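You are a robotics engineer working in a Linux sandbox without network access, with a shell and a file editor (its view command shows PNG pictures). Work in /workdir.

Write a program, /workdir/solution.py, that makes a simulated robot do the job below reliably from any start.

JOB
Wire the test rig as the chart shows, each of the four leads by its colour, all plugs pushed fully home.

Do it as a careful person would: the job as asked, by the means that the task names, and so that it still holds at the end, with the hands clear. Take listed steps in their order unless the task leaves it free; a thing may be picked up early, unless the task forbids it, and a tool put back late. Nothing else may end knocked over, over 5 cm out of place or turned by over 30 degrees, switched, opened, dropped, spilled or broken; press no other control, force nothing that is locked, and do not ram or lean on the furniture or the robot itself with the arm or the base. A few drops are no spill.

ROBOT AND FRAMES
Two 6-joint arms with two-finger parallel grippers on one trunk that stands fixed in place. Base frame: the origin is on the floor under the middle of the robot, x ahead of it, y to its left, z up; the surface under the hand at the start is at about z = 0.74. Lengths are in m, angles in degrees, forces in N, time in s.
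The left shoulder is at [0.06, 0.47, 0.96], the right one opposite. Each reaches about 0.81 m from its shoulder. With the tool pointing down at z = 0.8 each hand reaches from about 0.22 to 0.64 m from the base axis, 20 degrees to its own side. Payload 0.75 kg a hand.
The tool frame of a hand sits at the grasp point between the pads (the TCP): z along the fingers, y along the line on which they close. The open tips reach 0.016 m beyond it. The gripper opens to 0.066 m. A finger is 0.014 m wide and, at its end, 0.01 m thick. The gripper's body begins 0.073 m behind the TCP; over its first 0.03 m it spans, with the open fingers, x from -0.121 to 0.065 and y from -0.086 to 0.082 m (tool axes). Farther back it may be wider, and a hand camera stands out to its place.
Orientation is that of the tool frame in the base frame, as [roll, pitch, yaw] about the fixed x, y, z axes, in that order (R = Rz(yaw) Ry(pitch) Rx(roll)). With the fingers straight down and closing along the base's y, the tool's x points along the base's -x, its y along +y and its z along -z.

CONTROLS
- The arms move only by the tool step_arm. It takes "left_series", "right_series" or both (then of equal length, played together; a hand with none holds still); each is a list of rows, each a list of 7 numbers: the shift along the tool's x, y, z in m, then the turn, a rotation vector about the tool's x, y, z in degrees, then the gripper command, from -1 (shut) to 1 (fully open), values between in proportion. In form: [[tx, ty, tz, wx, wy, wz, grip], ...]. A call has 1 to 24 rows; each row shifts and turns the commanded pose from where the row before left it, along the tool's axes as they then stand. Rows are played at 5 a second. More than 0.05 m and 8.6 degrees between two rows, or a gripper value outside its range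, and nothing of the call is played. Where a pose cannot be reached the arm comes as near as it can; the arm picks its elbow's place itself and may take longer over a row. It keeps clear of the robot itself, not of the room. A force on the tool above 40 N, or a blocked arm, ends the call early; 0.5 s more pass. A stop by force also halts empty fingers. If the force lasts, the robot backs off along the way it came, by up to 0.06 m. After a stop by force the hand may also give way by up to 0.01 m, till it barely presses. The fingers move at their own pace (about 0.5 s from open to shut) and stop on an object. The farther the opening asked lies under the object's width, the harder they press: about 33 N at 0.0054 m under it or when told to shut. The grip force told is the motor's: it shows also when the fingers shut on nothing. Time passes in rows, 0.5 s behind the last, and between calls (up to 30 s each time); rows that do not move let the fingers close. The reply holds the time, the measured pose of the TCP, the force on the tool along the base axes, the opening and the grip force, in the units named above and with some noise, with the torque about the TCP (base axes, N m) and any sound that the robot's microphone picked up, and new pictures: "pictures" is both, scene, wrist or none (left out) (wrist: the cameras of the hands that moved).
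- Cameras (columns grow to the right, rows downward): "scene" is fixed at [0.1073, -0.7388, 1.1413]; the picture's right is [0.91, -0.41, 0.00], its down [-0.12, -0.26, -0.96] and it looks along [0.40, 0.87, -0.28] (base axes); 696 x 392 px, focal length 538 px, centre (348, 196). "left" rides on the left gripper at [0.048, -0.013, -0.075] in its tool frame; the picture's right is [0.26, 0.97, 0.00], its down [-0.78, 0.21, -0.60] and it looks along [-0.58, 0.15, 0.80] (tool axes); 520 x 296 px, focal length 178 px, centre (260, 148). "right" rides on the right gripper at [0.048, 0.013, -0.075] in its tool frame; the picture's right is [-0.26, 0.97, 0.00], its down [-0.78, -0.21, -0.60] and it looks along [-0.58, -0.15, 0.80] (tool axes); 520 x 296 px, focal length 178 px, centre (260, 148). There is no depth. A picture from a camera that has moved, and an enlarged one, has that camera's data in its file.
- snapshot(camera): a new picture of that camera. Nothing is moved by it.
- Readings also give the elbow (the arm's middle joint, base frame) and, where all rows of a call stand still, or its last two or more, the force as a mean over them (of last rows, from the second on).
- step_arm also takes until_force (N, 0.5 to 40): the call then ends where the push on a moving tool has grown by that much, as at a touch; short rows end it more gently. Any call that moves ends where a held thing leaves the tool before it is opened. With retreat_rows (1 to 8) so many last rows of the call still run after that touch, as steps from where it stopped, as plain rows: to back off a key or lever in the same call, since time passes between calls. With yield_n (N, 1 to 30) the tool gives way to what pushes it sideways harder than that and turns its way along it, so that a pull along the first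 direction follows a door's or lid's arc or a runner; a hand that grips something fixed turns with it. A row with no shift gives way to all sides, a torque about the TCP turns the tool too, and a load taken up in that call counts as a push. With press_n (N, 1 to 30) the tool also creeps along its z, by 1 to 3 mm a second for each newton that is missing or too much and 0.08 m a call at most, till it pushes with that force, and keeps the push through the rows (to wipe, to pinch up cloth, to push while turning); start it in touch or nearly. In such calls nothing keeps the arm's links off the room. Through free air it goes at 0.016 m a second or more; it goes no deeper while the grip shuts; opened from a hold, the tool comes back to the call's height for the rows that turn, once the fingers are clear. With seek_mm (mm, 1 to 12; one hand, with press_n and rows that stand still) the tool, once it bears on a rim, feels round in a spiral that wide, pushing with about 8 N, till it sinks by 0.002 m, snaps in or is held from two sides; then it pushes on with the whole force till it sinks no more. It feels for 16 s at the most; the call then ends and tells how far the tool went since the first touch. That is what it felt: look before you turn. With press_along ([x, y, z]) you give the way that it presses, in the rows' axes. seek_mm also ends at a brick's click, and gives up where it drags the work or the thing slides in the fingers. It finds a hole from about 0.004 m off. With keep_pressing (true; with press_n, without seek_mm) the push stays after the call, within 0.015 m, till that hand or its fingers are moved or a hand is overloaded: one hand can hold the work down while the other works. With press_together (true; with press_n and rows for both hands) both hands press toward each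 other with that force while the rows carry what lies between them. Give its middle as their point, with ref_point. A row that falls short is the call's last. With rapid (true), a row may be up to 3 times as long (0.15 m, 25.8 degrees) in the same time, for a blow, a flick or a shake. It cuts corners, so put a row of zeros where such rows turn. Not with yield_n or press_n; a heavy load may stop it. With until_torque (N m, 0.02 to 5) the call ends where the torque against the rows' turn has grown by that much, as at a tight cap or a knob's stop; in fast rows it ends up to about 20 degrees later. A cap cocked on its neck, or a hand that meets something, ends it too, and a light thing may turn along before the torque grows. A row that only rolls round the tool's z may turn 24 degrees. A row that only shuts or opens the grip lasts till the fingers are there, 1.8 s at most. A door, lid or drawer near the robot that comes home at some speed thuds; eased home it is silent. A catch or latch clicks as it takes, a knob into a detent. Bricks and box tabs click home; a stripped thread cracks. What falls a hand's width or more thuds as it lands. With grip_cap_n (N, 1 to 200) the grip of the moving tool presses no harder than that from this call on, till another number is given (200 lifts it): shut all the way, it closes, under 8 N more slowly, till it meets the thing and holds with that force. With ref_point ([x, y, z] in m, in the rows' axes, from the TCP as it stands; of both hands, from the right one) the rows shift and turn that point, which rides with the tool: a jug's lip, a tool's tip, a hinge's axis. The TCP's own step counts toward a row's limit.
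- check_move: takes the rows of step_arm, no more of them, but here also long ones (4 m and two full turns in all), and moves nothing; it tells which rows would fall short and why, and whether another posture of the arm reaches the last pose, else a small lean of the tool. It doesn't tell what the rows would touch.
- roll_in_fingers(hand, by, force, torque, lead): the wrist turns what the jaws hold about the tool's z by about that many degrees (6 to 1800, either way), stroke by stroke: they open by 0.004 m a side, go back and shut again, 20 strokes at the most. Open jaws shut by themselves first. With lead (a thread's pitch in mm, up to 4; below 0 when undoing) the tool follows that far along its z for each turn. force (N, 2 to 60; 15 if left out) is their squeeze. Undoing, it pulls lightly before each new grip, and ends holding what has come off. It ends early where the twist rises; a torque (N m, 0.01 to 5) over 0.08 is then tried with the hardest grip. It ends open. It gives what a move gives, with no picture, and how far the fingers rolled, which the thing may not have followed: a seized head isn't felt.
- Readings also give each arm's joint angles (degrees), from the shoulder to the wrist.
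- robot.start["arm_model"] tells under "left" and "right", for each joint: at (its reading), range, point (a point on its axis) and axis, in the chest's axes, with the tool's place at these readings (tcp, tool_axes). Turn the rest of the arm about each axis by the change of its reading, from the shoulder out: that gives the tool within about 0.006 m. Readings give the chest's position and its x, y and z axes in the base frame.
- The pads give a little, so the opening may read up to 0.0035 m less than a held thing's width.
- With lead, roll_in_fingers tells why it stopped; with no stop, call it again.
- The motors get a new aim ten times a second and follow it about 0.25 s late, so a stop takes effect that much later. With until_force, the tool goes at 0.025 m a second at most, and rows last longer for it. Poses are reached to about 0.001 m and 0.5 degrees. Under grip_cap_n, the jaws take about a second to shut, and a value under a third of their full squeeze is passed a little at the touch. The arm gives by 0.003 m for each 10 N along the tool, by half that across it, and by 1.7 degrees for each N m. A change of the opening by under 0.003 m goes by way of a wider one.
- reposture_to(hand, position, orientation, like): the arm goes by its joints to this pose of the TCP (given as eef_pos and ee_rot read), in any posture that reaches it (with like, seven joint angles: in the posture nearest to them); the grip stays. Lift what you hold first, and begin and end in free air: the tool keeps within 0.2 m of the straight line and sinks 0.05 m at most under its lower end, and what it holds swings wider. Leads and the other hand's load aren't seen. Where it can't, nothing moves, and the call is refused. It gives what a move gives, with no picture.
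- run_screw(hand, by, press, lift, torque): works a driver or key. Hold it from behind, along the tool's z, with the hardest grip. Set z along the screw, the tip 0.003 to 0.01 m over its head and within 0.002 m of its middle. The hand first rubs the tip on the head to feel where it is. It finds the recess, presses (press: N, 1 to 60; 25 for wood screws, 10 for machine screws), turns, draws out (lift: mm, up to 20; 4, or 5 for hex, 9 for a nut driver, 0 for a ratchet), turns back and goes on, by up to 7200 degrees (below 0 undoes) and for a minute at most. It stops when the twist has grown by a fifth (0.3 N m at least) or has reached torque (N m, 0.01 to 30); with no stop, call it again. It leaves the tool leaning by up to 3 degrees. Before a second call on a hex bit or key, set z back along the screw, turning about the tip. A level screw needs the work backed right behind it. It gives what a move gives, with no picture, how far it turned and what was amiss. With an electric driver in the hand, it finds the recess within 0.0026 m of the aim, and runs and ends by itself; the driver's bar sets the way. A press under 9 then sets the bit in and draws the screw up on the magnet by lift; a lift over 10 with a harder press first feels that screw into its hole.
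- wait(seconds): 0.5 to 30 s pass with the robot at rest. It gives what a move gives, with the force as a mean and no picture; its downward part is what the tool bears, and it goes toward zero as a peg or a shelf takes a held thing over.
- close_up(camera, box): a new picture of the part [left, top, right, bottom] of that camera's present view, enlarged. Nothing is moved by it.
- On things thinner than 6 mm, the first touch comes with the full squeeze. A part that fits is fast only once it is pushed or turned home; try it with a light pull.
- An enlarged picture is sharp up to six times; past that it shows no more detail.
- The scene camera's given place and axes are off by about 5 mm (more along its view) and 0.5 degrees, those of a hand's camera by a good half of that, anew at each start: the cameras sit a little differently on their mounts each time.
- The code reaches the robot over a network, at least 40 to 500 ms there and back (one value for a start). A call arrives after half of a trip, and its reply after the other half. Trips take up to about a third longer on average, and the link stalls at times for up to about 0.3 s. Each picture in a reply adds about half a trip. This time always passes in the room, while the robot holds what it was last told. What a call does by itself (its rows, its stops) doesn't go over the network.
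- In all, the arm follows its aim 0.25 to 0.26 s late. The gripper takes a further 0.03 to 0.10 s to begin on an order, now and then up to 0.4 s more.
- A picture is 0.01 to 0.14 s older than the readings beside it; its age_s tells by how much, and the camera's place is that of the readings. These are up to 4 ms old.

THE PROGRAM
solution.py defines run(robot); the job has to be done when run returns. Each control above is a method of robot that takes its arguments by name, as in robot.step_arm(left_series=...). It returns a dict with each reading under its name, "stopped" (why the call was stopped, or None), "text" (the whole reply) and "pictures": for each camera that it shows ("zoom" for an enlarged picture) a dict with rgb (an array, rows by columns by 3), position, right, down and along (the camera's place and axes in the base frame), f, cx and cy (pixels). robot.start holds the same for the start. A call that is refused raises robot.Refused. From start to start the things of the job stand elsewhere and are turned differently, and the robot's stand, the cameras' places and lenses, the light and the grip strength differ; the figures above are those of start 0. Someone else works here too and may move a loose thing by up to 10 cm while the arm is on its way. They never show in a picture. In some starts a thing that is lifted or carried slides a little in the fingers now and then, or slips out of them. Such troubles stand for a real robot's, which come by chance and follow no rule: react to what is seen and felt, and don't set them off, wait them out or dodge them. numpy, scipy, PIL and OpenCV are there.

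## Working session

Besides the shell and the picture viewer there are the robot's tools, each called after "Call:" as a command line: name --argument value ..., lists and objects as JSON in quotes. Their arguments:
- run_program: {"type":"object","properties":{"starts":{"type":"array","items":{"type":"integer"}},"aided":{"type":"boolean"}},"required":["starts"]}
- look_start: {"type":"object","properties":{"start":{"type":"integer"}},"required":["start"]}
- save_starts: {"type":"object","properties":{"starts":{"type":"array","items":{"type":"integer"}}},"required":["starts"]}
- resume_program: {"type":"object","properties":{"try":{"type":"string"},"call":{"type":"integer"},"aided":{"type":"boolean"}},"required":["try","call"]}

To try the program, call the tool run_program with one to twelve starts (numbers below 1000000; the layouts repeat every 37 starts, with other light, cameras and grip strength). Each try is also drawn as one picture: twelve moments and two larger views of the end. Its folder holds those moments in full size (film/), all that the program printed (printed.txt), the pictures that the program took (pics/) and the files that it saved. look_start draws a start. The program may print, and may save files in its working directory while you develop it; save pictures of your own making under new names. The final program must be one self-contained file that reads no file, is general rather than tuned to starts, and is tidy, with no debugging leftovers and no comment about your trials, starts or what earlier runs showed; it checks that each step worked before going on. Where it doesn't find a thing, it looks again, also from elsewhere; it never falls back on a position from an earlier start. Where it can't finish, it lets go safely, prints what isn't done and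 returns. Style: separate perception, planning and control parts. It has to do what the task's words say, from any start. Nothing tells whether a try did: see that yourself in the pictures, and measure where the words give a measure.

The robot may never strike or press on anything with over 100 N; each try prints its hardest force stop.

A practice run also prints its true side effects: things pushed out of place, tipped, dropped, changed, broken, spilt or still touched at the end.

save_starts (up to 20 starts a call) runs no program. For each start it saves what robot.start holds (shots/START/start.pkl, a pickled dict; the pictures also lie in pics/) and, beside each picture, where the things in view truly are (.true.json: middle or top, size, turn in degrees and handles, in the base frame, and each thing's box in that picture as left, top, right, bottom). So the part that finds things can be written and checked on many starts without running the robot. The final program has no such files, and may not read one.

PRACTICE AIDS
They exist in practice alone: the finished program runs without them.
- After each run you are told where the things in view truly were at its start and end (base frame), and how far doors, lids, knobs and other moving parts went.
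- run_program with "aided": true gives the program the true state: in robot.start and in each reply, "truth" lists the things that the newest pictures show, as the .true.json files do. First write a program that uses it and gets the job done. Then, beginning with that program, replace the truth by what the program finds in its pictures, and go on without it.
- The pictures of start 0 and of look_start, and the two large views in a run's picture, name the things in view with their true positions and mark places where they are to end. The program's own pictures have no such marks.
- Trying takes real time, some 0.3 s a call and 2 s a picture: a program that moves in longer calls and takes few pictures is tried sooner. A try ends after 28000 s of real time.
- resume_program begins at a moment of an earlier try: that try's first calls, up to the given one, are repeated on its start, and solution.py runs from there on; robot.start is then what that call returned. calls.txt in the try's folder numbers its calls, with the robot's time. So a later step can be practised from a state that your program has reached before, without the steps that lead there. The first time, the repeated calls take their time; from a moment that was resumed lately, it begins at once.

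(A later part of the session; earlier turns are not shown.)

```bash
cd /workdir; cat dev/src/c_fit.py dev/src/d_silhouette.py dev/src/e_plugs.py
```

```text
# ======================================================================================
# Perception: pictures, and fitting a model's edges to them
# ======================================================================================

class Picture:
    """A colour-balanced picture. Points are given in the camera's frame."""

    def __init__(self, data, gains=1.0):
        self.rgb = (np.asarray(data["rgb"], np.float32) * gains).astype(np.float32)
        self.focal, self.centre = data["f"], np.array([data["cx"], data["cy"]])
        self.given_pose = square_frame(data["position"], np.array([data["right"], data["down"], data["along"]]).T)
        self.size = np.array(self.rgb.shape[1::-1])
        self.hidden = np.zeros(self.rgb.shape[:2], np.float32)

    def project(self, points):
        return points[..., :2] / np.maximum(points[..., 2:], 1e-3) * self.focal + self.centre

    def outline(self, points):
        return cv2.convexHull(np.round(self.project(points).clip(-9999, 9999) - 0.5).astype(np.int32))

    def hide(self, solids, margin):
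        """Set aside what lies behind these convex solids."""
        self.hidden[:] = 0
        for corners in solids:
            outline = self.outline(corners)
            cv2.fillConvexPoly(self.hidden, outline, 1)
            cv2.polylines(self.hidden, [outline], True, 1, max(1, int(2 * margin * self.focal)))

    def shows(self, pixels):
        return sample(self.hidden, pixels, 1) < 0.01


def sample(image, pixels, outside=0):
    """Bilinear values of an image at pixel places of any shape."""
    places = np.asarray(pixels, np.float32).reshape(-1, 2) - 0.5
    count = len(places)
    places = np.concatenate([places, np.zeros((1024 - count % 1024, 2), np.float32)]).reshape(-1, 1024, 2)
    values = cv2.remap(image, places, None, cv2.INTER_LINEAR, borderValue=(outside,) * 4)
    return values.reshape(-1, *image.shape[2:])[:count].reshape(pixels.shape[:-1] + image.shape[2:])


def mark_pixels(picture, pose, marks):
    """Pixel, unit normal and half width in the picture of each mark of a model at `pose`."""
    pixels = picture.project(carry(pose, marks.point))
    along = unit(picture.project(carry(pose, marks.point + 1e-5 * marks.along)) - pixels)
    normal = along[:, ::-1] * (1, -1)
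    scale = ((picture.project(carry(pose, marks.point + 1e-5 * marks.side)) - pixels) * normal).sum(1) / 1e-5
    return pixels, normal * np.where(scale < 0, -1, 1)[:, None], np.abs(scale) * marks.width / 2


def find_marks(picture, pose, marks, reach):
    """Search across each mark for its edge. Returns the marks in view, their pixels, normals and weights."""
    pixels, normal, half = mark_pixels(picture, pose, marks)
    seen = picture.shows(pixels + 2 * normal) & picture.shows(pixels - 2 * normal)
    narrow_search = reach <= np.maximum(2.5, 2.2 * MM * picture.focal / carry(pose, marks.point)[:, 2])
    seen &= (marks.width == 0) | (half > 0.15) & narrow_search
    marks, pixels, normal, half = pick(marks, seen), pixels[seen], normal[seen], np.maximum(half[seen], 1)
    step = max(0.5, reach / 16)
    offsets = np.arange(-reach - step, reach + 1.5 * step, step)
    smooth = cv2.GaussianBlur(picture.rgb, (0, 0), 0.6)
    along = normal[:, None, ::-1] * (1, -1)

    def colour(shift):
        places = pixels[:, None] + (offsets + shift)[..., None] * normal[:, None]
        return sum(sample(smooth, places + k * along, np.nan) for k in (-1, 0, 1)) / 3

    def rise(shift):
        change = colour(shift + 1) - colour(shift - 1)
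        return np.where(marks.tint.any(1)[:, None], (change * marks.tint[:, None]).sum(-1), np.abs(change).mean(-1))

    up, down = rise(-half[:, None]), -rise(half[:, None])
    response = np.where(marks.width[:, None] > 0, up + down - 0.6 * np.abs(up - down), rise(0))
    response = np.nan_to_num(response) * picture.shows(pixels[:, None] + offsets[:, None] * normal[:, None])
    inner = response[:, 1:-1]
    peaks = np.where((inner >= response[:, :-2]) & (inner > response[:, 2:]), inner.clip(0), 0)
    best = (np.sqrt(peaks) * (1 - 0.5 * (offsets[1:-1] / reach) ** 2)).argmax(1)
    rows = np.arange(len(best))
    before, top, after = (response[rows, best + k] for k in range(3))
    offset = offsets[best + 1] + step * np.clip(0.5 * (before - after) / (before - 2 * top + after - 1e-6), -1, 1)
    return marks, pixels + offset[:, None] * normal, normal, np.clip((peaks[rows, best] - 4) / 12, 0, 1)


Fit = namedtuple("Fit", "pose share count covariance")


def fit_pose(pictures, model, pivot, guess, doubt, reaches, start=None):
    """Pose of a model in the camera's frame, from pictures that were taken in one place.

    The model may differ from `guess` by shifts and turns in the frame `pivot`; `doubt` is
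    their spread or covariance. `model(picture, pose)` gives its marks, `reaches` the search
    widths as angles.
    """
    base = inverse(pivot) @ guess
    change = np.eye(4) if start is None else inverse(pivot) @ start @ inverse(base)
    prior = np.linalg.inv(doubt if doubt.ndim == 2 else np.diag(doubt ** 2))
    for reach in reaches:
        found = []
        for picture in pictures:
            pose, pixels = pivot @ change @ base, max(2.0, reach * picture.focal)
            found.append((picture, pixels, *find_marks(picture, pose, model(picture, pose), pixels)))
        for _ in range(4):
            matrix, vector = prior.copy(), -prior @ gap(change, np.eye(4))
            matched = count = 0
            for picture, pixels, marks, target, normal, weight in found:
                local = carry(change @ base, marks.point)
                points = carry(pivot, local)
                miss = ((target - picture.project(points)) * normal).sum(1)
                slope = np.c_[normal, -(normal * points[:, :2]).sum(1) / points[:, 2]]
                slope = slope * picture.focal / points[:, 2:] @ pivot[:3, :3]
                rows = np.c_[slope, np.cross(local - change[:3, 3], slope)]
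                noise = 0.8 + picture.focal / 500
                trust = weight / (1 + (miss / (0.3 * pixels)) ** 2) ** 2 / max(noise, 0.5 * pixels) ** 2
                matrix += rows.T * trust @ rows
                vector += rows.T * trust @ miss
                matched += ((np.abs(miss) < 0.8 * noise) & (weight > 0.2)).sum()
                count += len(miss)
            change = moved(change, np.linalg.solve(matrix, vector))
    pose = pivot @ change @ base
    return Fit(square_frame(pose[:3, 3], pose[:3, :3]), matched / max(count, 1), matched, np.linalg.inv(matrix))


def edge_scores(picture, poses, marks, blur):
    """How well the step edges among the marks agree with the picture, for each of many poses."""
    marks = pick(marks, marks.width == 0)
    smooth = cv2.GaussianBlur(picture.rgb, (0, 0), blur)
    normal = mark_pixels(picture, poses[len(poses) // 2], marks)[1] * 1.5 * blur
    scores = []
    for chunk in np.array_split(poses, 1 + len(poses) // 400):
        pixels = picture.project(marks.point @ chunk[:, :3, :3].transpose(0, 2, 1) + chunk[:, None, :3, 3])
        inner, outer = ((sample(smooth, pixels + sign * normal, np.nan) * marks.tint).sum(-1) for sign in (-1, 1))
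        contrast = np.nan_to_num((outer - inner) / (np.abs(outer) + np.abs(inner) + 30)).clip(-0.35, 0.35)
        scores.append((contrast * picture.shows(pixels)).mean(1) / 0.35)
    return np.concatenate(scores)


def find_rig(picture):
    """The rig's pose in the base frame from the scene camera, or None."""
    camera = inverse(picture.given_pose)
    places = grid(np.arange(0.36, 0.68, 0.005), np.arange(-0.2, 0.42, 0.008), np.arange(-8, 9, 4) * DEG)
    poses = np.array([camera @ flat(x, y, BENCH_Z, yaw) for x, y, yaw in places])
    guess = poses[edge_scores(picture, poses, pick(RIG_MARKS, slice(0, None, 3)), 2.0).argmax()]
    fit = fit_pose([picture], lambda *_: RIG_MARKS, guess, guess, spread((15, 15, 6), (0.5, 0.5, 4)),
                   (0.012, 0.008, 0.005, 0.003))
    rig = picture.given_pose @ fit.pose
    return flat(rig[0, 3], rig[1, 3], BENCH_Z, heading(rig)) if fit.share > 0.3 else None
def silhouette_marks(picture, pose, corners, tint, covers=(), pitch=0.7):
    """Marks along the outline of a convex solid, where none of the solids in `covers` lies."""
    def hull(solid):
        pixels = picture.project(carry(pose, solid)).astype(np.float32)
        order = cv2.convexHull(pixels, returnPoints=False)[:, 0]
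        return solid[order], pixels[order]

    eye, ring, sides = inverse(pose)[:3, 3], hull(corners)[0], []
    for start, end in zip(ring, np.roll(ring, -1, 0)):
        side = unit(np.cross(unit(end - start), start - eye))
        side *= np.sign(side @ (start - corners.mean(0)))
        if np.linalg.norm(end - start) > MM:
            sides.append(edge(start / MM, end / MM, side, tint, pitch=pitch))
    marks = joined(sides)
    for solid in covers:
        marks = pick(marks, ~inside(hull(solid)[1], picture.project(carry(pose, marks.point + 0.3 * MM * marks.side))))
    return marks


def inside(polygon, points):
    """Which points lie in a convex polygon."""
    sides, offsets = np.roll(polygon, -1, 0) - polygon, points[:, None] - polygon
    cross = sides[:, 0] * offsets[..., 1] - sides[:, 1] * offsets[..., 0]
    return (cross >= 0).all(1) | (cross <= 0).all(1)


def fit_mount(picture, mount, opening):
    """The camera's place on the gripper, from the outline of the fingertips."""
    solids = finger_solids(opening)

    def model(picture, pose):
        marks = joined([silhouette_marks(picture, pose, solid, BRIGHT, pitch=1.0) for solid in solids[:2]])
        return pick(marks, marks.point[:, 2] > -15 * MM)

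    guess = inverse(mount)
    poses = np.array([guess @ frame(shift) for shift in grid(*[np.arange(-9, 9.1, 1.5) * MM] * 3)])
    start = poses[edge_scores(picture, poses, model(picture, guess), 0.008 * picture.focal).argmax()]
    return fit_pose([picture], model, guess, guess, spread(5, 0.2), (0.025, 0.015, 0.008, 0.004), start)


def plug_model(kind, tint, with_pin=False):
    """The outline of a plug's body and sleeve, and of a banana plug's pin if that is asked for."""
    body, nose, sleeve = PLUG_SOLIDS[kind]

    def model(picture, pose):
        tail = silhouette_marks(picture, pose, sleeve, tint, [body])
        parts = [silhouette_marks(picture, pose, body, tint, [sleeve]), pick(tail, np.abs(tail.along[:, 0]) > 0.9)]
        if with_pin and kind == "banana":
            parts.append(silhouette_marks(picture, pose, nose, METAL, [body], pitch=0.4))
        return joined(parts)

    return model


def middle_of(kind):
    return frame((-SHAPES[kind].length / 2 * MM, 0, 0))


def fit_held(picture, guess, kind, colour, search):
    """A plug between the fingers, near the pose `guess` in the camera's frame; it may have slid far if `search`."""
    middle, start = middle_of(kind), None
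    if search:
        steps = grid(np.arange(-10, 10.1, 1) * MM, [0], np.arange(-5, 5.1, 0.5) * MM, [0], np.arange(-30, 31, 3) * DEG, [0])
        poses = np.array([guess @ middle @ nudge(step) @ inverse(middle) for step in steps])
        start = poses[edge_scores(picture, poses, plug_model(kind, TINTS[colour], True)(picture, guess), 2.0).argmax()]
    model = plug_model(kind, ANY if colour == "black" else TINTS[colour], True)
    return fit_pose([picture], model, guess @ middle, guess, spread((4, 0.5, 2.5), (1, 8, 1)),
                    (0.025, 0.015, 0.01, 0.005), start)


def fit_seated(picture, camera, name):
    """How far the plug in a socket stands out from home; None if the socket holds no plug of its lead."""
    kind, home = SOCKETS[name].kind, inverse(camera) @ socket_pose(name)
    model = plug_model(kind, TINTS[COLOUR_OF[name]])
    poses = np.array([home @ frame((-out * MM, 0, 0)) for out in np.arange(0, SHAPES[kind].nose, 0.5)])
    guess = poses[edge_scores(picture, poses, model(picture, home), 1.5).argmax()]
    fit = fit_pose([picture], model, guess, guess, spread((3, 0.7, 0.3), (1, 1, 2)), (0.012, 0.008, 0.004))
    return -(camera @ fit.pose)[0, 3] if fit.share > 0.6 else None
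# ======================================================================================
# Perception: loose plugs on the mat
# ======================================================================================

# `room` is the free width of mat to the left and right of the place where a plug is gripped.
Plug = namedtuple("Plug", "colour kind pose score room", defaults=(1.0, (0.02, 0.02)))


def ramp(values, low, high):
    return np.clip((values - low) / (high - low), 0, 1)


def bench_places(picture, camera, height):
    """Where each pixel's ray meets the level plane at this height, and how far away that is."""
    columns, rows = np.meshgrid(*(np.arange(n) + 0.5 for n in picture.size))
    rays = np.dstack([(np.dstack([columns, rows]) - picture.centre) / picture.focal, np.ones_like(rows)])
    rays = rays @ camera[:3, :3].T
    depth = (camera[2, 3] - height) / np.maximum(-rays[..., 2], 1e-3)
    return camera[:3, 3] + rays * depth[..., None], depth


def mat_colour(picture, camera):
    """The mat's colour where it shows in front of the devices, or None."""
    places = bench_places(picture, camera, 0)[0]
    x, y = places[..., 0], places[..., 1]
    chosen = (picture.hidden == 0) & (x > -0.25) & (x < -0.01) & (y > -0.33) & (y < 0.28)
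    return np.median(picture.rgb[chosen], 0) if chosen.mean() > 0.05 else None


def colour_maps(picture):
    """How much of each lead's colour, and of the mat's, each pixel shows; NaN where the bench is hidden."""
    rgb = cv2.GaussianBlur(picture.rgb, (0, 0), 0.7) / MAT.astype(np.float32)
    green = rgb[..., 1]
    plain = (np.abs(rgb / (green[..., None] + 0.02) - 1).max(-1) < 0.1) & (green > 0.4) & (picture.hidden == 0)
    sums = cv2.resize(np.dstack([rgb, np.ones_like(green)]) * plain[..., None], None, fx=0.125, fy=0.125,
                      interpolation=cv2.INTER_AREA)
    sums = cv2.resize(cv2.GaussianBlur(sums, (0, 0), picture.focal / 150), green.shape[::-1]) + 0.01
    red, green, blue = np.moveaxis(rgb / (sums[..., :3] / sums[..., 3:]), -1, 0)
    warm, grey = red - green, np.minimum(red, blue) - green
    yellow = (green - blue) / np.maximum(warm, 0.1)
    maps = {"red": ramp(warm, 0.2, 0.7) * ramp(yellow, 0.3, 0.15) * ramp(green, 1.1, 0.9),
            "orange": ramp(warm, 0.15, 0.55) * ramp(yellow, 0.15, 0.3),
            "white": ramp(grey, 0.03, 0.11) * ramp(green, 0.7, 0.95),
            "black": ramp(green - 3 * np.clip(grey, 0, 0.04), 0.62, 0.38) * ramp(warm, 0.35, 0.2),
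            "mat": plain}
    return {colour: np.where(picture.hidden > 0, np.nan, values).astype(np.float32) for colour, values in maps.items()}


def plug_pattern(kind):
    """Points in and beside a plug, and their weights: above zero where its colour belongs."""
    length, width, _, _, nose, _, _ = SHAPES[kind]
    along, half = np.linspace(-length + 2, -2.5, 6), width / 2
    groups = [(grid(along, [1.3 - half, half - 1.3]), 0.3), (grid(-length - np.arange(3, 18, 3), [0]), 0.15),
              (grid(along, [-half - 1.7, half + 1.7]), -0.3), (grid(-length - np.array([2.5, 6]), [-5, 5]), -0.1),
              (grid([2], [1 - half, half - 1]), -0.07), (grid([nose - 1, nose + 4], [0]), -0.08)]
    return (np.concatenate([points for points, _ in groups]) * MM,
            np.concatenate([np.full(len(points), weight / len(points)) for points, weight in groups]))


def plug_scores(picture, values, kind, poses):
    """How well a plug at each of these poses in the camera's frame explains a colour map, from -1 to 1."""
    points, weights = plug_pattern(kind)
    rise = np.where(weights < 0, 0.35 * SHAPES[kind].height * MM, 0)
    seen = [sample(values, picture.project(np.c_[points, sign * rise] @ poses[:, :3, :3].transpose(0, 2, 1)
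                                           + poses[:, None, :3, 3]), np.nan) for sign in (-1, 1)]
    return np.nan_to_num(2 * np.fmin(*seen) - 1) @ weights


def thick_spots(picture, values, camera):
    """Places on the bench where a colour lies thicker than a cable, the thickest first."""
    xs, ys = np.arange(-0.4, 0.12, 0.0015), np.arange(-0.5, 0.45, 0.0015)
    places = grid(xs, ys, [4 * MM])
    local = carry(inverse(camera), places)
    steep = np.linalg.norm(local, axis=1) < 2.6 * camera[2, 3]
    top = (np.nan_to_num(sample(values, picture.project(local))) * steep).reshape(len(xs), len(ys))
    thick = cv2.GaussianBlur(top, (0, 0), 2.0)
    thick = np.where(thick > 0.6, thick - cv2.GaussianBlur(top, (0, 0), 9.0), 0)
    spots = []
    while len(spots) < 12 and thick.max() > 0.25:
        row, column = np.unravel_index(thick.argmax(), thick.shape)
        spots.append(np.array([xs[row], ys[column]]))
        cv2.circle(thick, (int(column), int(row)), 12, 0, -1)
    return spots


def fit_loose(picture, values, camera, colour, kind, spot):
    """The best plug of this kind round a spot."""
    shape, to_camera, middle = SHAPES[kind], inverse(camera), middle_of(kind)
    poses = np.array([to_camera @ flat(*spot, shape.height / 2 * MM, yaw) for yaw in np.arange(0, 360, 10) * DEG])
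    shifts = np.array([frame(shift) for shift in grid(np.arange(-12, 13, 2) * MM, np.arange(-4.5, 5, 1.5) * MM, [0])])
    poses = (poses[:, None] @ shifts @ inverse(middle)).reshape(-1, 4, 4)
    scores = plug_scores(picture, values, kind, poses)
    pose = poses[scores.argmax()]
    if scores.max() > 0.4:
        reach = MM / pose[2, 3]
        pose = fit_pose([picture], plug_model(kind, TINTS[colour]), pose @ middle, pose, spread((2, 2, 0.5), (2, 1, 5)),
                        (2.5 * reach, 1.5 * reach, reach)).pose
    return Plug(colour, kind, camera @ pose, plug_scores(picture, values, kind, pose[None])[0])


def on_mat(picture, maps, camera, plug):
    angles = np.arange(0, 360, 10) * DEG
    ring = np.c_[32 * np.cos(angles) - 12, 20 * np.sin(angles), 0 * angles] * MM
    seen = sample(maps["mat"], picture.project(carry(inverse(camera) @ plug.pose, ring)), np.nan)
    return np.nansum(seen) > 0.55 * np.isfinite(seen).sum()


def room_beside(picture, maps, camera, plug):
    """How far the mat is free of leads on either side of the place where a plug is gripped."""
    pose, half = inverse(camera) @ plug.pose, SHAPES[plug.kind].width / 2 * MM
    along, widths = np.arange(-23, -7, 1.5) * MM, np.arange(0, 0.021, 0.001)
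    body = picture.outline(carry(pose, PLUG_SOLIDS[plug.kind][0] * (1, 1.3, 1.3)))[:, 0]
    room = []
    for side in (1, -1):
        pixels = picture.project(carry(pose, grid(along, side * (half + widths), [0])))
        own = inside(body, pixels)
        taken = np.max([np.nan_to_num(sample(maps[colour], pixels)) * ~(own & (colour in (plug.colour, "black")))
                        for colour in CHART], 0)
        blocked = (taken > 0.7).reshape(len(along), -1).sum(0) >= 2
        room.append(widths[blocked.argmax()] if blocked.any() else widths[-1])
    return tuple(room)


def find_plugs(picture, maps, camera, colours):
    """The loose plugs of these colours in a picture, with their poses in the rig's frame."""
    plugs = []
    for colour in colours:
        kinds = {SOCKETS[name].kind for name in CHART[colour]}
        found = [fit_loose(picture, maps[colour], camera, colour, kind, spot)
                 for spot in thick_spots(picture, maps[colour], camera) for kind in sorted(kinds)]
        kept = []
        for plug in sorted(found, key=lambda plug: -plug.score):
            if plug.score > 0.6 and on_mat(picture, maps, camera, plug) and all(apart(plug, o) > 0.008 for o in kept):
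                kept.append(plug._replace(room=room_beside(picture, maps, camera, plug)))
        plugs += kept[:2]
    return plugs


def in_view(picture, camera, plug):
    points = np.c_[plug_pattern(plug.kind)[0], np.zeros(len(plug_pattern(plug.kind)[1]))]
    return picture.shows(picture.project(carry(inverse(camera) @ plug.pose, points))).mean() > 0.9


def spine(plug):
    return carry(plug.pose, grid(np.linspace(-SHAPES[plug.kind].length, 0, 8) * MM, [0], [0]))


def apart(plug, other):
    """The least distance between two plugs' axes."""
    return np.linalg.norm(spine(plug)[:, None] - spine(other), axis=-1).min()
```

```bash
cd /workdir; cat dev/src/k_kinematics.py dev/src/l_plan.py dev/tracer.py dev/ov.py dev/kit.py
```

```text
# ======================================================================================
# Planning: what an arm can reach, and where it truly is
# ======================================================================================

MOVING_JOINTS = [0, 1, 3, 4, 5, 6]
FINGERS_DOWN = np.diag([-1.0, 1.0, -1.0])


def tool_axes(yaw, lean):
    """Fingers down, leaning forward by `lean` along the heading `yaw`."""
    return turn((0, 0, yaw)) @ turn((0, -lean, 0)) @ FINGERS_DOWN


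def angle_about(axis, start, end):
    start, end = start - axis * (start @ axis), end - axis * (end @ axis)
    return np.arctan2(axis @ np.cross(start, end), start @ end)


class Kinematics:
    def __init__(self, start, side):
        model, chest = start["arm_model"][side], np.array([0, 0, start["chest position"][2]])
        self.rest, self.limits = (np.array(model[key])[MOVING_JOINTS] * DEG for key in ("at", "range"))
        self.points = np.array(model["point"])[MOVING_JOINTS] + chest
        self.axes = unit(np.array(model["axis"])[MOVING_JOINTS])
        self.tool = square_frame(model["tcp"] + chest, np.array(model["tool_axes"]).T)

    def chain(self, joints):
        """The tool's pose and Jacobian at these joint angles."""
        pose, axes, points = np.eye(4), [], []
        for axis, point, angle in zip(self.axes, self.points, joints - self.rest):
            axes.append(pose[:3, :3] @ axis)
            points.append(carry(pose, point))
            rotation = turn(axis * angle)
            pose = pose @ frame(point - rotation @ point, rotation)
        pose = pose @ self.tool
        return pose, np.c_[np.cross(axes, pose[:3, 3] - points), axes].T

    def joints(self, pose):
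        """Joint angles for a tool pose, elbow up and wrist unflipped; None beyond the arm's length."""
        shoulder, elbow, wrist = self.points[[1, 2, 4]]
        axes, change = self.axes, np.zeros(6)
        reach = carry(pose @ inverse(self.tool), wrist) - shoulder
        upper, fore = elbow - shoulder, wrist - elbow
        bend = (reach @ reach - upper @ upper - fore @ fore) / (2 * np.linalg.norm(upper) * np.linalg.norm(fore))
        if abs(bend) > 1:
            return None
        change[0] = angle_about(axes[0], wrist - shoulder, reach)
        change[2] = np.arccos(bend) - angle_about(axes[2], upper, fore)
        swing, fold = turn(axes[0] * change[0]), turn(axes[2] * change[2])
        change[1] = angle_about(axes[1], upper + fold @ fore, swing.T @ reach)
        left = (swing @ turn(axes[1] * change[1]) @ fold).T @ pose[:3, :3] @ self.tool[:3, :3].T
        pointing = self.tool[:3, 2]
        change[3] = angle_about(axes[3], pointing, left @ pointing)
        change[4] = np.arccos(np.clip(left @ pointing @ unit(fore), -1, 1)) - np.arccos(pointing @ unit(fore))
        left = (turn(axes[3] * change[3]) @ turn(axes[4] * change[4])).T @ left
        change[5] = angle_about(axes[5], axes[4], left @ axes[4])
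        return wrap(self.rest + change)

    def margin(self, pose):
        """How far a pose is from joint limits, a straight elbow and a straight or flipped wrist, as an angle."""
        joints = self.joints(pose)
        if joints is None:
            return -1.0
        return min((joints - self.limits[:, 0]).min(), (self.limits[:, 1] - joints).min(),
                   joints[2] - 12 * DEG, joints[4] - 12 * DEG, 115 * DEG - abs(joints[3]))


class Calibration:
    """Kalman estimate of where the tool truly is in the rig's frame, given its reading.

    States: six joint offsets, the error of the rig's place and heading, and a six-vector
    for what is left, which fades as the tool travels.
    """
    LEFTOVER = spread(1.5, 0.7) ** 2

    def __init__(self, kinematics):
        self.kinematics, self.rig = kinematics, frame((0, 0, BENCH_Z))
        self.state, self.last = np.zeros(16), None
        self.covariance = np.diag(np.r_[np.array([0.8, 1, 1, 2.2, 2.2, 2.2]) * DEG, 10 * MM, 10 * MM, 3 * MM,
                                        0.7 * DEG, np.sqrt(self.LEFTOVER)] ** 2)

    def memory(self, reading):
        if self.last is None:
            return 0.0
        return 0.9 * np.exp(-np.linalg.norm(gap(reading, self.last) / spread(200, 40)))

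    def effect(self, reading):
        joints = self.kinematics.joints(reading)
        jacobian = self.kinematics.chain(self.kinematics.rest if joints is None else joints)[1]
        about_rig = np.r_[np.cross((0, 0, 1), reading[:3, 3] - self.rig[:3, 3]), 0, 0, 1]
        return np.c_[jacobian, np.eye(6)[:, :3], about_rig, np.eye(6)]

    def forecast(self, reading):
        kept = np.r_[np.ones(10), np.full(6, self.memory(reading))]
        fresh = np.diag(np.r_[np.zeros(10), self.LEFTOVER] * (1 - kept ** 2))
        return self.state * kept, self.covariance * np.outer(kept, kept) + fresh

    def true_pose(self, reading):
        return inverse(self.rig) @ moved(reading, self.effect(reading) @ self.forecast(reading)[0])

    def uncertainty(self, reading):
        effect = self.effect(reading)
        return effect @ self.forecast(reading)[1] @ effect.T

    def reading_for(self, pose):
        reading = self.rig @ pose
        for _ in range(3):
            reading = moved(reading, gap(self.rig @ pose, self.rig @ self.true_pose(reading)))
        return reading

    def update(self, reading, pose, remaining):
        """Take in a pose that was fitted with `uncertainty` as its prior; `remaining` is the fit's covariance."""
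        effect, before = self.effect(reading), self.uncertainty(reading)
        state, covariance = self.forecast(reading)
        gain = covariance @ effect.T @ np.linalg.inv(before)
        self.state = state + gain @ (gap(self.rig @ pose, reading) - effect @ state)
        self.covariance, self.last = covariance - gain @ (before - remaining) @ gain.T, reading
# ======================================================================================
# Planning: grasps, and the order of the plugs
# ======================================================================================

GRIP_BACK = 0.016
STANDOFF = 0.018
CARRY_X, CARRY_Z = -0.052, 0.084
TRAVEL_Z = 0.105
LEANS = np.arange(5, 46, 5) * DEG
ROBOT_DECK = np.array([(-0.3, -0.6, 0), (0.19, 0.6, 0.835)])
GRIPPER_BODY = grid(np.linspace(-0.121, 0.065, 10), np.linspace(-0.086, 0.086, 9), [-0.103, -0.073])

Grasp = namedtuple("Grasp", "ease hand lean")


def tip_of(kind):
    return frame((SHAPES[kind].nose * MM, 0, 0))


def laid(x, y, yaw, kind):
    return flat(x, y, SHAPES[kind].height / 2 * MM, yaw)


def levelled(pose):
    return flat(*pose[:3, 3], heading(pose))


def grip_on(kind, lean):
    """The tool in a plug's frame, with the fingertips level with the plug's underside."""
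    height = 8.9 * np.sin(lean) + 15.3 * np.cos(lean) - SHAPES[kind].height / 2
    return frame((-GRIP_BACK, 0, height * MM), tool_axes(0, lean))


def hover_on(kind, lean):
    return moved(grip_on(kind, lean), (-0.017 * lean, 0, 0.045))


def before_socket(name, distance):
    """A plug's pose with its tip this far in front of a socket."""
    return socket_pose(name) @ frame((-distance, 0, 0)) @ inverse(tip_of(SOCKETS[name].kind))


def view_pose(side, x, y, height):
    """A tool pose from which the hand's camera sees what lies round a place."""
    level = turn((0, -20 * DEG, 0)) @ tool_axes((-14 if side == "left" else 14) * DEG, 0)
    return frame((x - height / 2, y, height), level)


def in_box(points, corners, margin):
    return ((points > corners.min(0) - margin) & (points < corners.max(0) + margin)).all(1).any()


def hand_is_clear(pose, opening, rig):
    """Whether a hand at this pose keeps off the devices, the bench and the robot's own deck."""
    blades = np.array(finger_solids(opening)[:2])
    shares = np.linspace(0, 1, 9)[:, None, None, None, None]
    fingers = carry(pose, (shares * blades[:, :, None] + (1 - shares) * blades[:, None]).reshape(-1, 3))
    body = carry(pose, GRIPPER_BODY)
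    return not (any(in_box(fingers, solid, 0.002) or in_box(body, solid, 0.008) for solid in DEVICE_SOLIDS)
                or body[:, 2].min() < 0.015 or in_box(carry(rig, body), ROBOT_DECK, 0.005))


def ease_of(arm, poses, openings):
    """The least margin of the arm at these tool poses; below zero where one is out of reach or not clear."""
    margin = min(arm.margin(pose) for pose in poses)
    clear = margin > 0 and all(hand_is_clear(pose, opening, arm.calibration.rig) for pose, opening in zip(poses, openings))
    return min(margin, 12 * DEG) if clear else -1.0


def plan_grasp(hands, plug, goals, leans=LEANS):
    """The hand and lean that best take a plug from where it lies through the poses `goals`, or None."""
    start, width, options = levelled(plug.pose), SHAPES[plug.kind].width * MM, []
    for hand in hands:
        for lean in leans:
            grip = grip_on(plug.kind, lean)
            poses = [start @ hover_on(plug.kind, lean), start @ grip] + [goal @ grip for goal in goals]
            ease = ease_of(hand.arm, poses, [width + 0.02, width + 0.012] + [width] * len(goals))
            if ease > 0:
                options.append(Grasp(ease - 0.15 * abs(lean - 25 * DEG) - 1.5 * DEG * hand.parked, hand, lean))
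    return max(options, key=lambda grasp: grasp.ease, default=None)


def plan_connection(hands, plug, name):
    return plan_grasp(hands, plug, [socket_pose(name), moved(before_socket(name, STANDOFF + 0.01), (0, 0, 0.02))])


def resting_places(plug, name, others):
    """The plug lying at places in front of its socket, the least crowded first."""
    y = socket_pose(name)[1, 3]
    places = [plug._replace(pose=laid(x, y + dy, yaw, plug.kind))
              for x, dy, yaw in grid([-0.07, -0.11, -0.05], [0, 0.035, -0.035, 0.07, -0.07], np.array([0, -20, 20]) * DEG)]
    return sorted(places, key=lambda place: sum(apart(place, other) < 0.03 for other in others))


def plan_relay(hands, plug, name, others):
    """A grasp, and a place to lay the plug down from which it can be taken to its socket; or None."""
    for place in resting_places(plug, name, others):
        grasp = plan_grasp(hands, plug, [place.pose, moved(place.pose, (0, 0, 0.04))], np.arange(-20, 46, 10) * DEG)
        if grasp and plan_connection(hands, place, name):
            return grasp, place.pose
    return None


def under_cable(plug, name):
    """How much the cable from a socket would hang in the way of the fingers at a loose plug, from 0 to 1."""
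    x, y, _ = carry(plug.pose, (-GRIP_BACK, 0, 0))
    return ramp(x, -0.16, -0.08) * ramp(abs(y - socket_pose(name)[1, 3]), 0.04, 0.025)


def choose_move(seen, wanted, plugged, failures):
    """The loose plug and the socket to take next: the one with most room, that blocks the others least."""
    moves = []
    for plug in seen:
        for name in wanted:
            if (COLOUR_OF[name], SOCKETS[name].kind) != (plug.colour, plug.kind):
                continue
            twins = [other for other in seen if other is not plug and other[:2] == plug[:2]]
            rivals = [other for other in CHART[plug.colour] if other != name and other in wanted]
            crossed = any((plug.pose - twin.pose)[1, 3] * (socket_pose(name) - socket_pose(rival))[1, 3] < 0
                          for twin in twins for rival in rivals)
            cost = (6 * ramp(min(plug.room), 0.01, 0.003) + 8 * (1 - plug.score) + 3 * failures[name] + 20 * crossed
                    + 3 * sum(under_cable(other, name) for other in seen if other is not plug)
                    + 2 * sum(under_cable(plug, other) for other in plugged)
                    + 4 * abs(plug.pose - socket_pose(name))[1, 3] + 3 * socket_pose(name)[1, 3])
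            moves.append((cost, plug, name))
    return min(moves, key=lambda move: move[0])[1:] if moves else None
"""dev wrapper: runs sol.run with a trace file and overlays"""
import sys,os; sys.path.insert(0,'/workdir/dev')
import numpy as np, cv2, kit
np.set_printoptions(precision=1,suppress=True,linewidth=220)
U=np.r_[[1e3]*3,[57.3]*3]
def install(S,robot,pics=True):
    F=open('trace.txt','w'); os.makedirs('ov',exist_ok=True)
    def T(*a): print(f'c{robot.n}',*a,file=F,flush=True)
    def P(M): return f'({M[0,3]*1e3:.1f},{M[1,3]*1e3:.1f},{M[2,3]*1e3:.1f} y{S.heading(M)*57.3:.0f} p{-np.arcsin(M[2,0])*57.3:.1f} r{np.arctan2(M[2,1],M[2,2])*57.3:.0f})'
    def fmt(x):
        if isinstance(x,S.Plug): return f'{x.colour[0]}{x.kind[0]}{P(x.pose)} s{x.score:.2f} room{x.room[0]*1e3:.0f}/{x.room[1]*1e3:.0f}'
        if isinstance(x,S.Fit): return f'fit{P(x.pose)} {x.share:.2f} {x.count}'
        if isinstance(x,S.Hand): return x.side
        if isinstance(x,S.Grasp): return f'grasp {x.hand.side} lean{x.lean*57.3:.0f} ease{x.ease*57.3:.0f}'
        if isinstance(x,np.ndarray): return P(x) if x.shape==(4,4) else str(x*1e3) if x.size<7 else '.'
        if isinstance(x,dict): return str({k:None if v is None else round(float(v)*1e3,1) for k,v in x.items()})
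        if isinstance(x,(list,tuple)): return '['+', '.join(map(fmt,x))+']'
        if isinstance(x,(float,np.floating)): return f'{x:.4f}'
        if isinstance(x,(str,int,bool,np.bool_,type(None))): return str(x)
        return '.'
    def wrap(o,n,pre=False,args=True):
        if not hasattr(o,n): return
        f=getattr(o,n)
        def g(*a,**k):
            if pre: T('>',n,*map(fmt,a))
            try: r=f(*a,**k)
            except S.Trouble as t: T('!!',n,t); raise
            if not pre or r is not None: T('=',n,*(map(fmt,a) if args and not pre else []),'->',fmt(r))
            return r
        setattr(o,n,g)
    for n in 'look_down hover pick insert glide push_home draw_back let_go lay_down carry_to lower'.split(): wrap(S.Hand,n,True)
    for n in 'reseat inspect look_closer'.split(): wrap(S.Job,n,True)
    for n in 'held_pose gaps loose_plugs'.split(): wrap(S.Eye,n,args=False)
    for n in 'choose_move plan_connection plan_relay'.split(): wrap(S,n,args=False)
    hands={}; cnt=[0]
    hi=S.Hand.__init__
    def init(s,*a): hi(s,*a); hands[s.side]=s; T('mount',s.side,s.eye.mount_known,s.eye.mount[:3,3]*1e3)
    S.Hand.__init__=init
    pl=S.Arm.play
    def play(s,aims,**k):
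        try: return pl(s,aims,**k)
        finally: after(s,aims,k)
    def after(s,aims,k):
        h=hands[s.side]
        w='tip'+P(s.pose@h.held.pose@S.tip_of(h.held.kind)) if h.held else 'tcp'+P(s.pose@S.frame(rotation=S.FINGERS_DOWN))
        extra={k:v for k,v in s.reply.items() if not k.startswith(('left','right','chest','t','pictures','stops')) and v}
        T('  ',s.side[0],len(aims),w,'lead',(s.aim-s.reading)[:3,3]*1e3,'F',np.array(s.reply[s.side+'_contact_force']),f'o{s.opening*1e3:.1f} q{s.joints[3]*57.3:.0f}/{s.joints[4]*57.3:.0f}',extra or '',f"P{k['press_n']}" if 'press_n' in k else '')
    S.Arm.play=play
    def save(p,items,tag):
        if not pics: return
        a=(255*(p.rgb.clip(0,255)/255)**.8).astype(np.uint8)[:,:,::-1].copy()
        for pose,pts,col in items:
            for u in p.project(S.carry(pose,pts)):
                if np.abs(u).max()<5000: cv2.circle(a,tuple(np.round((u-.5)*8).astype(int).tolist()),4,col,-1,cv2.LINE_AA,3)
        a=np.ascontiguousarray(a[::-1,::-1]); cv2.putText(a,f'c{robot.n} {tag}',(4,16),0,.55,(255,0,255),1,cv2.LINE_AA)
        cnt[0]+=1; cv2.imwrite(f'ov/{robot.n:04d}_{cnt[0]:03d}{tag.split()[0]}.jpg',a,[1,92])
    fp=S.fit_pose
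    def fit_pose(ps,model,*a,**k):
        f=fp(ps,model,*a,**k); who=sys._getframe(1).f_code.co_name
        if who=='locate': T('   loc',f'{f.share:.2f}',f.count,S.gap(S.inverse(f.pose),S.inverse(a[1]))*U)
        if who in('fit_held','fit_seated'): T('   '+who,f'{f.share:.2f}',f.count)
        if who in('locate','fit_held','fit_seated'): save(ps[0],[(f.pose,model(ps[0],f.pose).point[::2],(255,0,255) if who!='locate' else (0,0,255))],f'{who} {f.share:.2f}')
        return f
    S.fit_pose=fit_pose
    fi=S.find_plugs
    def find_plugs(p,maps,C,cols):
        r=fi(p,maps,C,cols); g=S.inverse(C)
        save(p,[(g@q.pose,S.joined([S.silhouette_marks(p,g@q.pose,s,S.ANY,pitch=2) for s in S.PLUG_SOLIDS[q.kind][:2]]).point,(255,0,0)) for q in r],'find '+' '.join(f'{q.colour[0]}{q.kind[0]}{q.score:.2f}' for q in r)); return r
    S.find_plugs=find_plugs
    return T
def traced(S,robot):
    robot=kit.Log(robot); install(S,robot); S.run(robot)
"""ov.py RUNGLOB first last [tag] [cols]"""
import sys,glob,cv2; sys.path.insert(0,'/workdir/dev'); from grid import grid
d=glob.glob(f'/workdir/runs/{sys.argv[1]}')[0]; a,b=int(sys.argv[2]),int(sys.argv[3]); tag=sys.argv[4] if len(sys.argv)>4 else ''
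fs=[f for f in sorted(glob.glob(d+'/ov/*.jpg')) if a<=int(f.split('/')[-1][:4])<=b and any(t in f.split('/')[-1] for t in tag.split(','))]
print(len(fs)); grid([cv2.resize(cv2.imread(f),(520,296)) for f in fs[:24]],int(sys.argv[5]) if len(sys.argv)>5 else 4,'/workdir/view/g.png')
import numpy as np, pickle, os, time, cv2
from scipy.spatial.transform import Rotation as Rot
np.set_printoptions(precision=4,suppress=True,linewidth=170)
def rv(v): return Rot.from_rotvec(v).as_matrix()
def logR(R): return Rot.from_matrix(R).as_rotvec()
def T(R,p):
    M=np.eye(4); M[:3,:3]=R; M[:3,3]=p; return M
def inv(M): return T(M[:3,:3].T,-M[:3,:3].T@M[:3,3])
def pose(r,h): return T(Rot.from_euler('xyz',r[h+'_ee_rot'],degrees=True).as_matrix(),r[h+'_eef_pos'])
DOWN=np.diag([-1.,1,-1])
def ori(yaw,pitch,roll=0):
    return Rot.from_euler('z',yaw,degrees=True).as_matrix()@Rot.from_euler('x',roll,degrees=True).as_matrix()@Rot.from_euler('y',-pitch,degrees=True).as_matrix()@DOWN
def campose(p): return T(np.array([p['right'],p['down'],p['along']]).T,p['position'])
class Log:
    def __init__(s,robot):
        s.r=robot; s.start=robot.start; s.Refused=robot.Refused; s.f=open('log.pkl','wb'); s.n=0
        s._w('start',{},robot.start)
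    def _w(s,n,k,r):
        r=dict(r); r['pictures']={c:{**p,'rgb':None,'png':cv2.imencode('.png',np.ascontiguousarray(p['rgb']))[1].tobytes()} for c,p in (r.get('pictures') or {}).items()}
        pickle.dump((n,k,r),s.f); s.f.flush()
    def __getattr__(s,n):
        def f(**k):
            r=getattr(s.r,n)(**k); s.n+=1; s._w(n,k,r); return r
        return f
def readlog(d):
    out=[]
    with open(d+'/log.pkl','rb') as f:
        while True:
            try: n,k,r=pickle.load(f)
            except EOFError: break
            for p in r['pictures'].values(): p['rgb']=cv2.imdecode(np.frombuffer(p.pop('png'),np.uint8),1)
            out.append((n,k,r))
    return out
class Kin:
    def __init__(s,start,h):
        m=start['arm_model'][h]; i=[0,1,3,4,5,6]
        s.at=np.radians(np.array(m['at'])[i]); s.rng=np.radians(np.array(m['range'])[i])
        s.pt=np.array(m['point'])[i]+[0,0,0.96]; s.ax=np.array(m['axis'])[i]; s.ax/=np.linalg.norm(s.ax,axis=1)[:,None]
        s.T0=T(Rot.from_matrix(np.array(m['tool_axes']).T).as_matrix(),np.array(m['tcp'])+[0,0,0.96])
    def fk(s,q):
        M=np.eye(4); ax=[];pt=[]
        for j in range(6):
            ax.append(M[:3,:3]@s.ax[j]); pt.append(M[:3,:3]@s.pt[j]+M[:3,3])
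            R=rv(s.ax[j]*(q[j]-s.at[j])); M=M@T(R,s.pt[j]-R@s.pt[j])
        M=M@s.T0; ax=np.array(ax); pt=np.array(pt)
        return M,np.vstack([np.cross(ax,M[:3,3]-pt).T,ax.T])
    def ik(s,M,q):
        q=np.array(q,float)
        for _ in range(40):
            F,J=s.fk(q); e=np.r_[M[:3,3]-F[:3,3],logR(M[:3,:3]@F[:3,:3].T)]
            if np.abs(e).max()<1e-6: break
            d=np.linalg.solve(J.T@J+1e-5*np.eye(6),J.T@e); q+=d/max(1,np.abs(d).max()/0.3)
        return q,np.abs(e).max()
def joints(r,h): return np.radians(np.array(r[h+'_joint angles'])[[0,1,3,4,5,6]])
class Bot:
    def __init__(s,robot):
        s.r=Log(robot); s.last=robot.start; s.cmd={h:pose(robot.start,h) for h in('left','right')}; s.g={'left':1,'right':1}
    def rows(s,h,M,step=0.025,ang=6,g=None):
        M0=s.cmd[h]; g=s.g[h] if g is None else g
        w=logR(M0[:3,:3].T@M[:3,:3]); d=M[:3,3]-M0[:3,3]
        n=int(max(np.linalg.norm(d)/step,np.degrees(np.linalg.norm(w))/ang))+1
        rows=[];Rc=M0[:3,:3]
        for i in range(n):
            rows.append([float(x) for x in (*(Rc.T@d/n),*np.degrees(w/n),g)]); Rc=Rc@rv(w/n)
        return rows
    def go(s,h,M,g=None,hold=1,step=0.025,ang=6,**k):
        if g is not None: s.g[h]=g
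        rows=s.rows(h,M,step,ang)+[[0,0,0,0,0,0,s.g[h]]]*hold
        k.setdefault('pictures','none')
        for i in range(0,len(rows),24):
            kk=dict(k)
            if i+24<len(rows): kk['pictures']='none'
            r=s.r.step_arm(**{h+'_series':rows[i:i+24]},**kk)
            if r['stopped']: print('STOP',r['stopped']); break
        s.cmd[h]=M.copy(); s.last=r; return r
    def err(s,h,M):
        P=pose(s.last,h); return np.r_[(M[:3,3]-P[:3,3])*1000,np.degrees(logR(M[:3,:3]@P[:3,:3].T))]
    def zoom(s,cam,c,k):
        W,H=(696,392) if cam=='scene' else (520,296)
        w,h=W/k/2,H/k/2; x=min(max(c[0],w),W-w); y=min(max(c[1],h),H-h)
        return s.r.close_up(camera=cam,box=[round(x-w),round(y-h),round(x+w),round(y+h)])['pictures']['zoom']
def proj(p,X,C=None):
    C=campose(p) if C is None else C
    Y=(np.asarray(X)-C[:3,3])@C[:3,:3]; return Y[...,:2]/Y[...,2:]*p['f']+[p['cx'],p['cy']]
def angle_about(ax,a,b):
    a=a-ax*(a@ax); b=b-ax*(b@ax); return np.arctan2(ax@np.cross(a,b),a@b)
def aik(k,M):
    S=k.pt[1]; E0=k.pt[2]; W0=k.pt[4]; ax=k.ax
    W=M[:3,3]+M[:3,:3]@(k.T0[:3,:3].T@(W0-k.T0[:3,3]))
    l1=np.linalg.norm(E0-S); l2=np.linalg.norm(W0-E0); d=np.zeros(6)
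    c=((W-S)@(W-S)-l1*l1-l2*l2)/(2*l1*l2)
    if abs(c)>1: return None
    d[0]=angle_about(ax[0],W0-S,W-S); R=rv(ax[0]*d[0])
    d[2]=np.arccos(c)-angle_about(ax[2],E0-S,W0-E0)
    d[1]=angle_about(ax[1],E0-S+rv(ax[2]*d[2])@(W0-E0),R.T@(W-S))
    R=(R@rv(ax[1]*d[1])@rv(ax[2]*d[2])).T@M[:3,:3]@k.T0[:3,:3].T
    z0=k.T0[:3,2]; z=R@z0; f=(W0-E0)/l2
    d[3]=angle_about(ax[3],z0,z); d[4]=np.arccos(z@f)-np.arccos(z0@f)
    R=(rv(ax[3]*d[3])@rv(ax[4]*d[4])).T@R
    d[5]=angle_about(ax[5],ax[4],R@ax[4])
    return (k.at+d+np.pi)%(2*np.pi)-np.pi
class Replay:
    """serves the first n calls from an earlier log, then the live robot"""
    def __init__(s,robot,run,n,quiet=False):
        import glob
        s.log=readlog(glob.glob(f'/workdir/runs/{run}*')[0]); s.r=robot; s.start=s.log[0][2]; s.i=0; s.N=n; s.Refused=getattr(robot,'Refused',RuntimeError); s.quiet=quiet
    def __getattr__(s,n):
        def f(**k):
            s.i+=1
            if s.i>s.N:
                if s.r is None: raise SystemExit
                return getattr(s.r,n)(**k)
            ln,lk,r=s.log[s.i]
            same=ln==n and set(lk)==set(k) and all(np.shape(lk[a])==np.shape(k[a]) and (np.allclose(lk[a],k[a],atol=2e-4) if not isinstance(k[a],str) else lk[a]==k[a]) for a in k)
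            if not same and not s.quiet: print('REPLAY differs',s.i,ln,n); s.quiet=True
            return r
        return f
```

```bash
cd /workdir; grep -n -E "stopped|!!" runs/018_start2/trace.txt | cut -c1-250; echo; grep -n -E "stopped|!!" runs/018_start0/trace.txt | cut -c1-250
```

```text
107:c62    l 1 tcp(-110.1,41.1,21.4 y16 p-25.2 r0) lead [0. 0. 0.] F [ 0.8  0.7 -1.5] o12.6 q-38/40 {'stopped': 'stopped in row 1 (left hand): the force on the tool passed its limit at 40 N (the readings are from after the stop); the commanded pose i
108:c62 !! pick the left arm was stopped: stopped in row 1 (left hand): the force on the tool passed its limit at 40 N (the readings are from after the stop); the commanded pose is now the measured one
138:c78    l 1 tcp(-126.0,67.2,21.9 y16 p-20.1 r0) lead [0. 0. 0.] F [0.2 0.8 2.1] o15.3 q-32/35 {'stopped': 'stopped in row 1 (left hand): the force on the tool passed its limit at 40 N (the readings are from after the stop); the commanded pose is n
139:c78 !! pick the left arm was stopped: stopped in row 1 (left hand): the force on the tool passed its limit at 40 N (the readings are from after the stop); the commanded pose is now the measured one
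258:c150    r 9 tip(1.0,-124.7,40.8 y1 p2.4 r-0) lead [0. 0. 0.] F [-5.1 -4.8  4.9] o11.5 q-22/57 {'stopped': 'stopped in row 4 (right hand): the force on the tool passed its limit at 40 N (the readings are from after the stop); the commanded pose is
259:c150 !! push_home the right arm was stopped: stopped in row 4 (right hand): the force on the tool passed its limit at 40 N (the readings are from after the stop); the commanded pose is now the measured one
260:c150 !! insert the right arm was stopped: stopped in row 4 (right hand): the force on the tool passed its limit at 40 N (the readings are from after the stop); the commanded pose is now the measured one
310:c176 !! insert the plug has slid too far in the fingers
780:c450 !! look_closer the plug is not where it was seen
795:c458 !! look_closer the plug is not where it was seen
811:c466 !! look_closer the plug is not where it was seen
826:c473 !! look_closer the plug is not where it was seen
841:c479 !! look_closer the plug is not where it was seen
856:c486 !! look_closer the plug is not where it was seen
871:c493 !! look_closer the plug is not where it was seen
887:c500 !! look_closer the plug is not where it was seen
902:c508 !! look_closer the plug is not where it was seen
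917:c516 !! look_closer the plug is not where it was seen
932:c524 !! look_closer the plug is not where it was seen
950:c532 !! look_closer the plug is not where it was seen
965:c539 !! look_closer the plug is not where it was seen
983:c546 !! look_closer the plug is not where it was seen
1023:c564 !! look_closer the plug is not where it was seen
1064:c583 !! look_closer the plug is not where it was seen
1105:c602 !! look_closer the plug is not where it was seen
1136:c616 !! look_closer the plug is not where it was seen

294:c171 !! insert the plug has slid too far in the fingers
417:c245 !! look_closer the plug is not where it was seen
497:c289    l 3 tcp(-22.2,189.4,58.8 y30 p-26.3 r-1) lead [0. 0. 0.] F [ 1.3 -0.5 -1. ] o19.2 q-39/37 {'stopped': 'stopped in row 3 (left hand): the force on the tool passed its limit at 40 N (the readings are from after the stop); the commanded pose
498:c289 !! pick the left arm was stopped: stopped in row 3 (left hand): the force on the tool passed its limit at 40 N (the readings are from after the stop); the commanded pose is now the measured one
532:c309    l 1 tcp(-56.6,241.6,19.0 y28 p-25.0 r1) lead [0. 0. 0.] F [-2.9  2.1  8.6] o18.7 q-51/28 {'stopped': 'stopped in row 1 (left hand): the force on the tool passed its limit at 40 N (the readings are from after the stop); the commanded pose 
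533:c309 !! pick the left arm was stopped: stopped in row 1 (left hand): the force on the tool passed its limit at 40 N (the readings are from after the stop); the commanded pose is now the measured one
566:c328    l 1 tcp(-54.2,241.8,19.1 y28 p-25.2 r0) lead [0. 0. 0.] F [-3.4  2.   8. ] o15.9 q-51/27 {'stopped': 'stopped in row 1 (left hand): the force on the tool passed its limit at 40 N (the readings are from after the stop); the commanded pose 
567:c328 !! pick the left arm was stopped: stopped in row 1 (left hand): the force on the tool passed its limit at 40 N (the readings are from after the stop); the commanded pose is now the measured one
585:c336 !! look_closer the plug is not where it was seen
613:c351    l 1 tcp(-55.0,239.9,19.0 y27 p-25.0 r0) lead [0. 0. 0.] F [-9.   7.1 16.9] o19.5 q-51/27 {'stopped': 'stopped in row 1 (left hand): the force on the tool passed its limit at 40 N (the readings are from after the stop); the commanded pose 
614:c351 !! pick the left arm was stopped: stopped in row 1 (left hand): the force on the tool passed its limit at 40 N (the readings are from after the stop); the commanded pose is now the measured one
632:c359 !! look_closer the plug is not where it was seen
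728:c417 !! pick the fingers came down on something
730:c418    l 1 tcp(-28.5,187.0,27.4 y28 p-25.3 r0) lead [0. 0. 0.] F [-7.7  2.8 12.1] o23.1 q-41/34 {'stopped': 'stopped in row 1 (left hand): the force on the tool passed its limit at 47 N (the readings are from after the stop); the commanded pose 
731:c418 !! let_go the left arm was stopped: stopped in row 1 (left hand): the force on the tool passed its limit at 47 N (the readings are from after the stop); the commanded pose is now the measured one
749:c425    l 3 tcp(-29.8,179.8,58.6 y30 p-24.8 r-1) lead [0. 0. 0.] F [-1.2 -0.5  5.7] o15.5 q-35/39 {'stopped': 'stopped in row 3 (left hand): the force on the tool passed its limit at 44 N (the readings are from after the stop); the commanded pose
750:c425 !! pick the left arm was stopped: stopped in row 3 (left hand): the force on the tool passed its limit at 44 N (the readings are from after the stop); the commanded pose is now the measured one
773:c435    l 1 tcp(-30.2,175.2,56.4 y30 p-25.3 r-1) lead [0. 0. 0.] F [-10.9   4.   14. ] o18.3 q-36/38 {'stopped': 'stopped in row 1 (left hand): the force on the tool passed its limit at 40 N (the readings are from after the stop); the commanded p
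774:c435 !! lower the left arm was stopped: stopped in row 1 (left hand): the force on the tool passed its limit at 40 N (the readings are from after the stop); the commanded pose is now the measured one
775:c435 !! pick the left arm was stopped: stopped in row 1 (left hand): the force on the tool passed its limit at 40 N (the readings are from after the stop); the commanded pose is now the measured one
1055:c556 !! look_closer the plug is not where it was seen
1503:c748 !! look_closer the plug is not where it was seen
1607:c793 !! look_closer the plug is not where it was seen
1663:c818 !! look_closer the plug is not where it was seen
```

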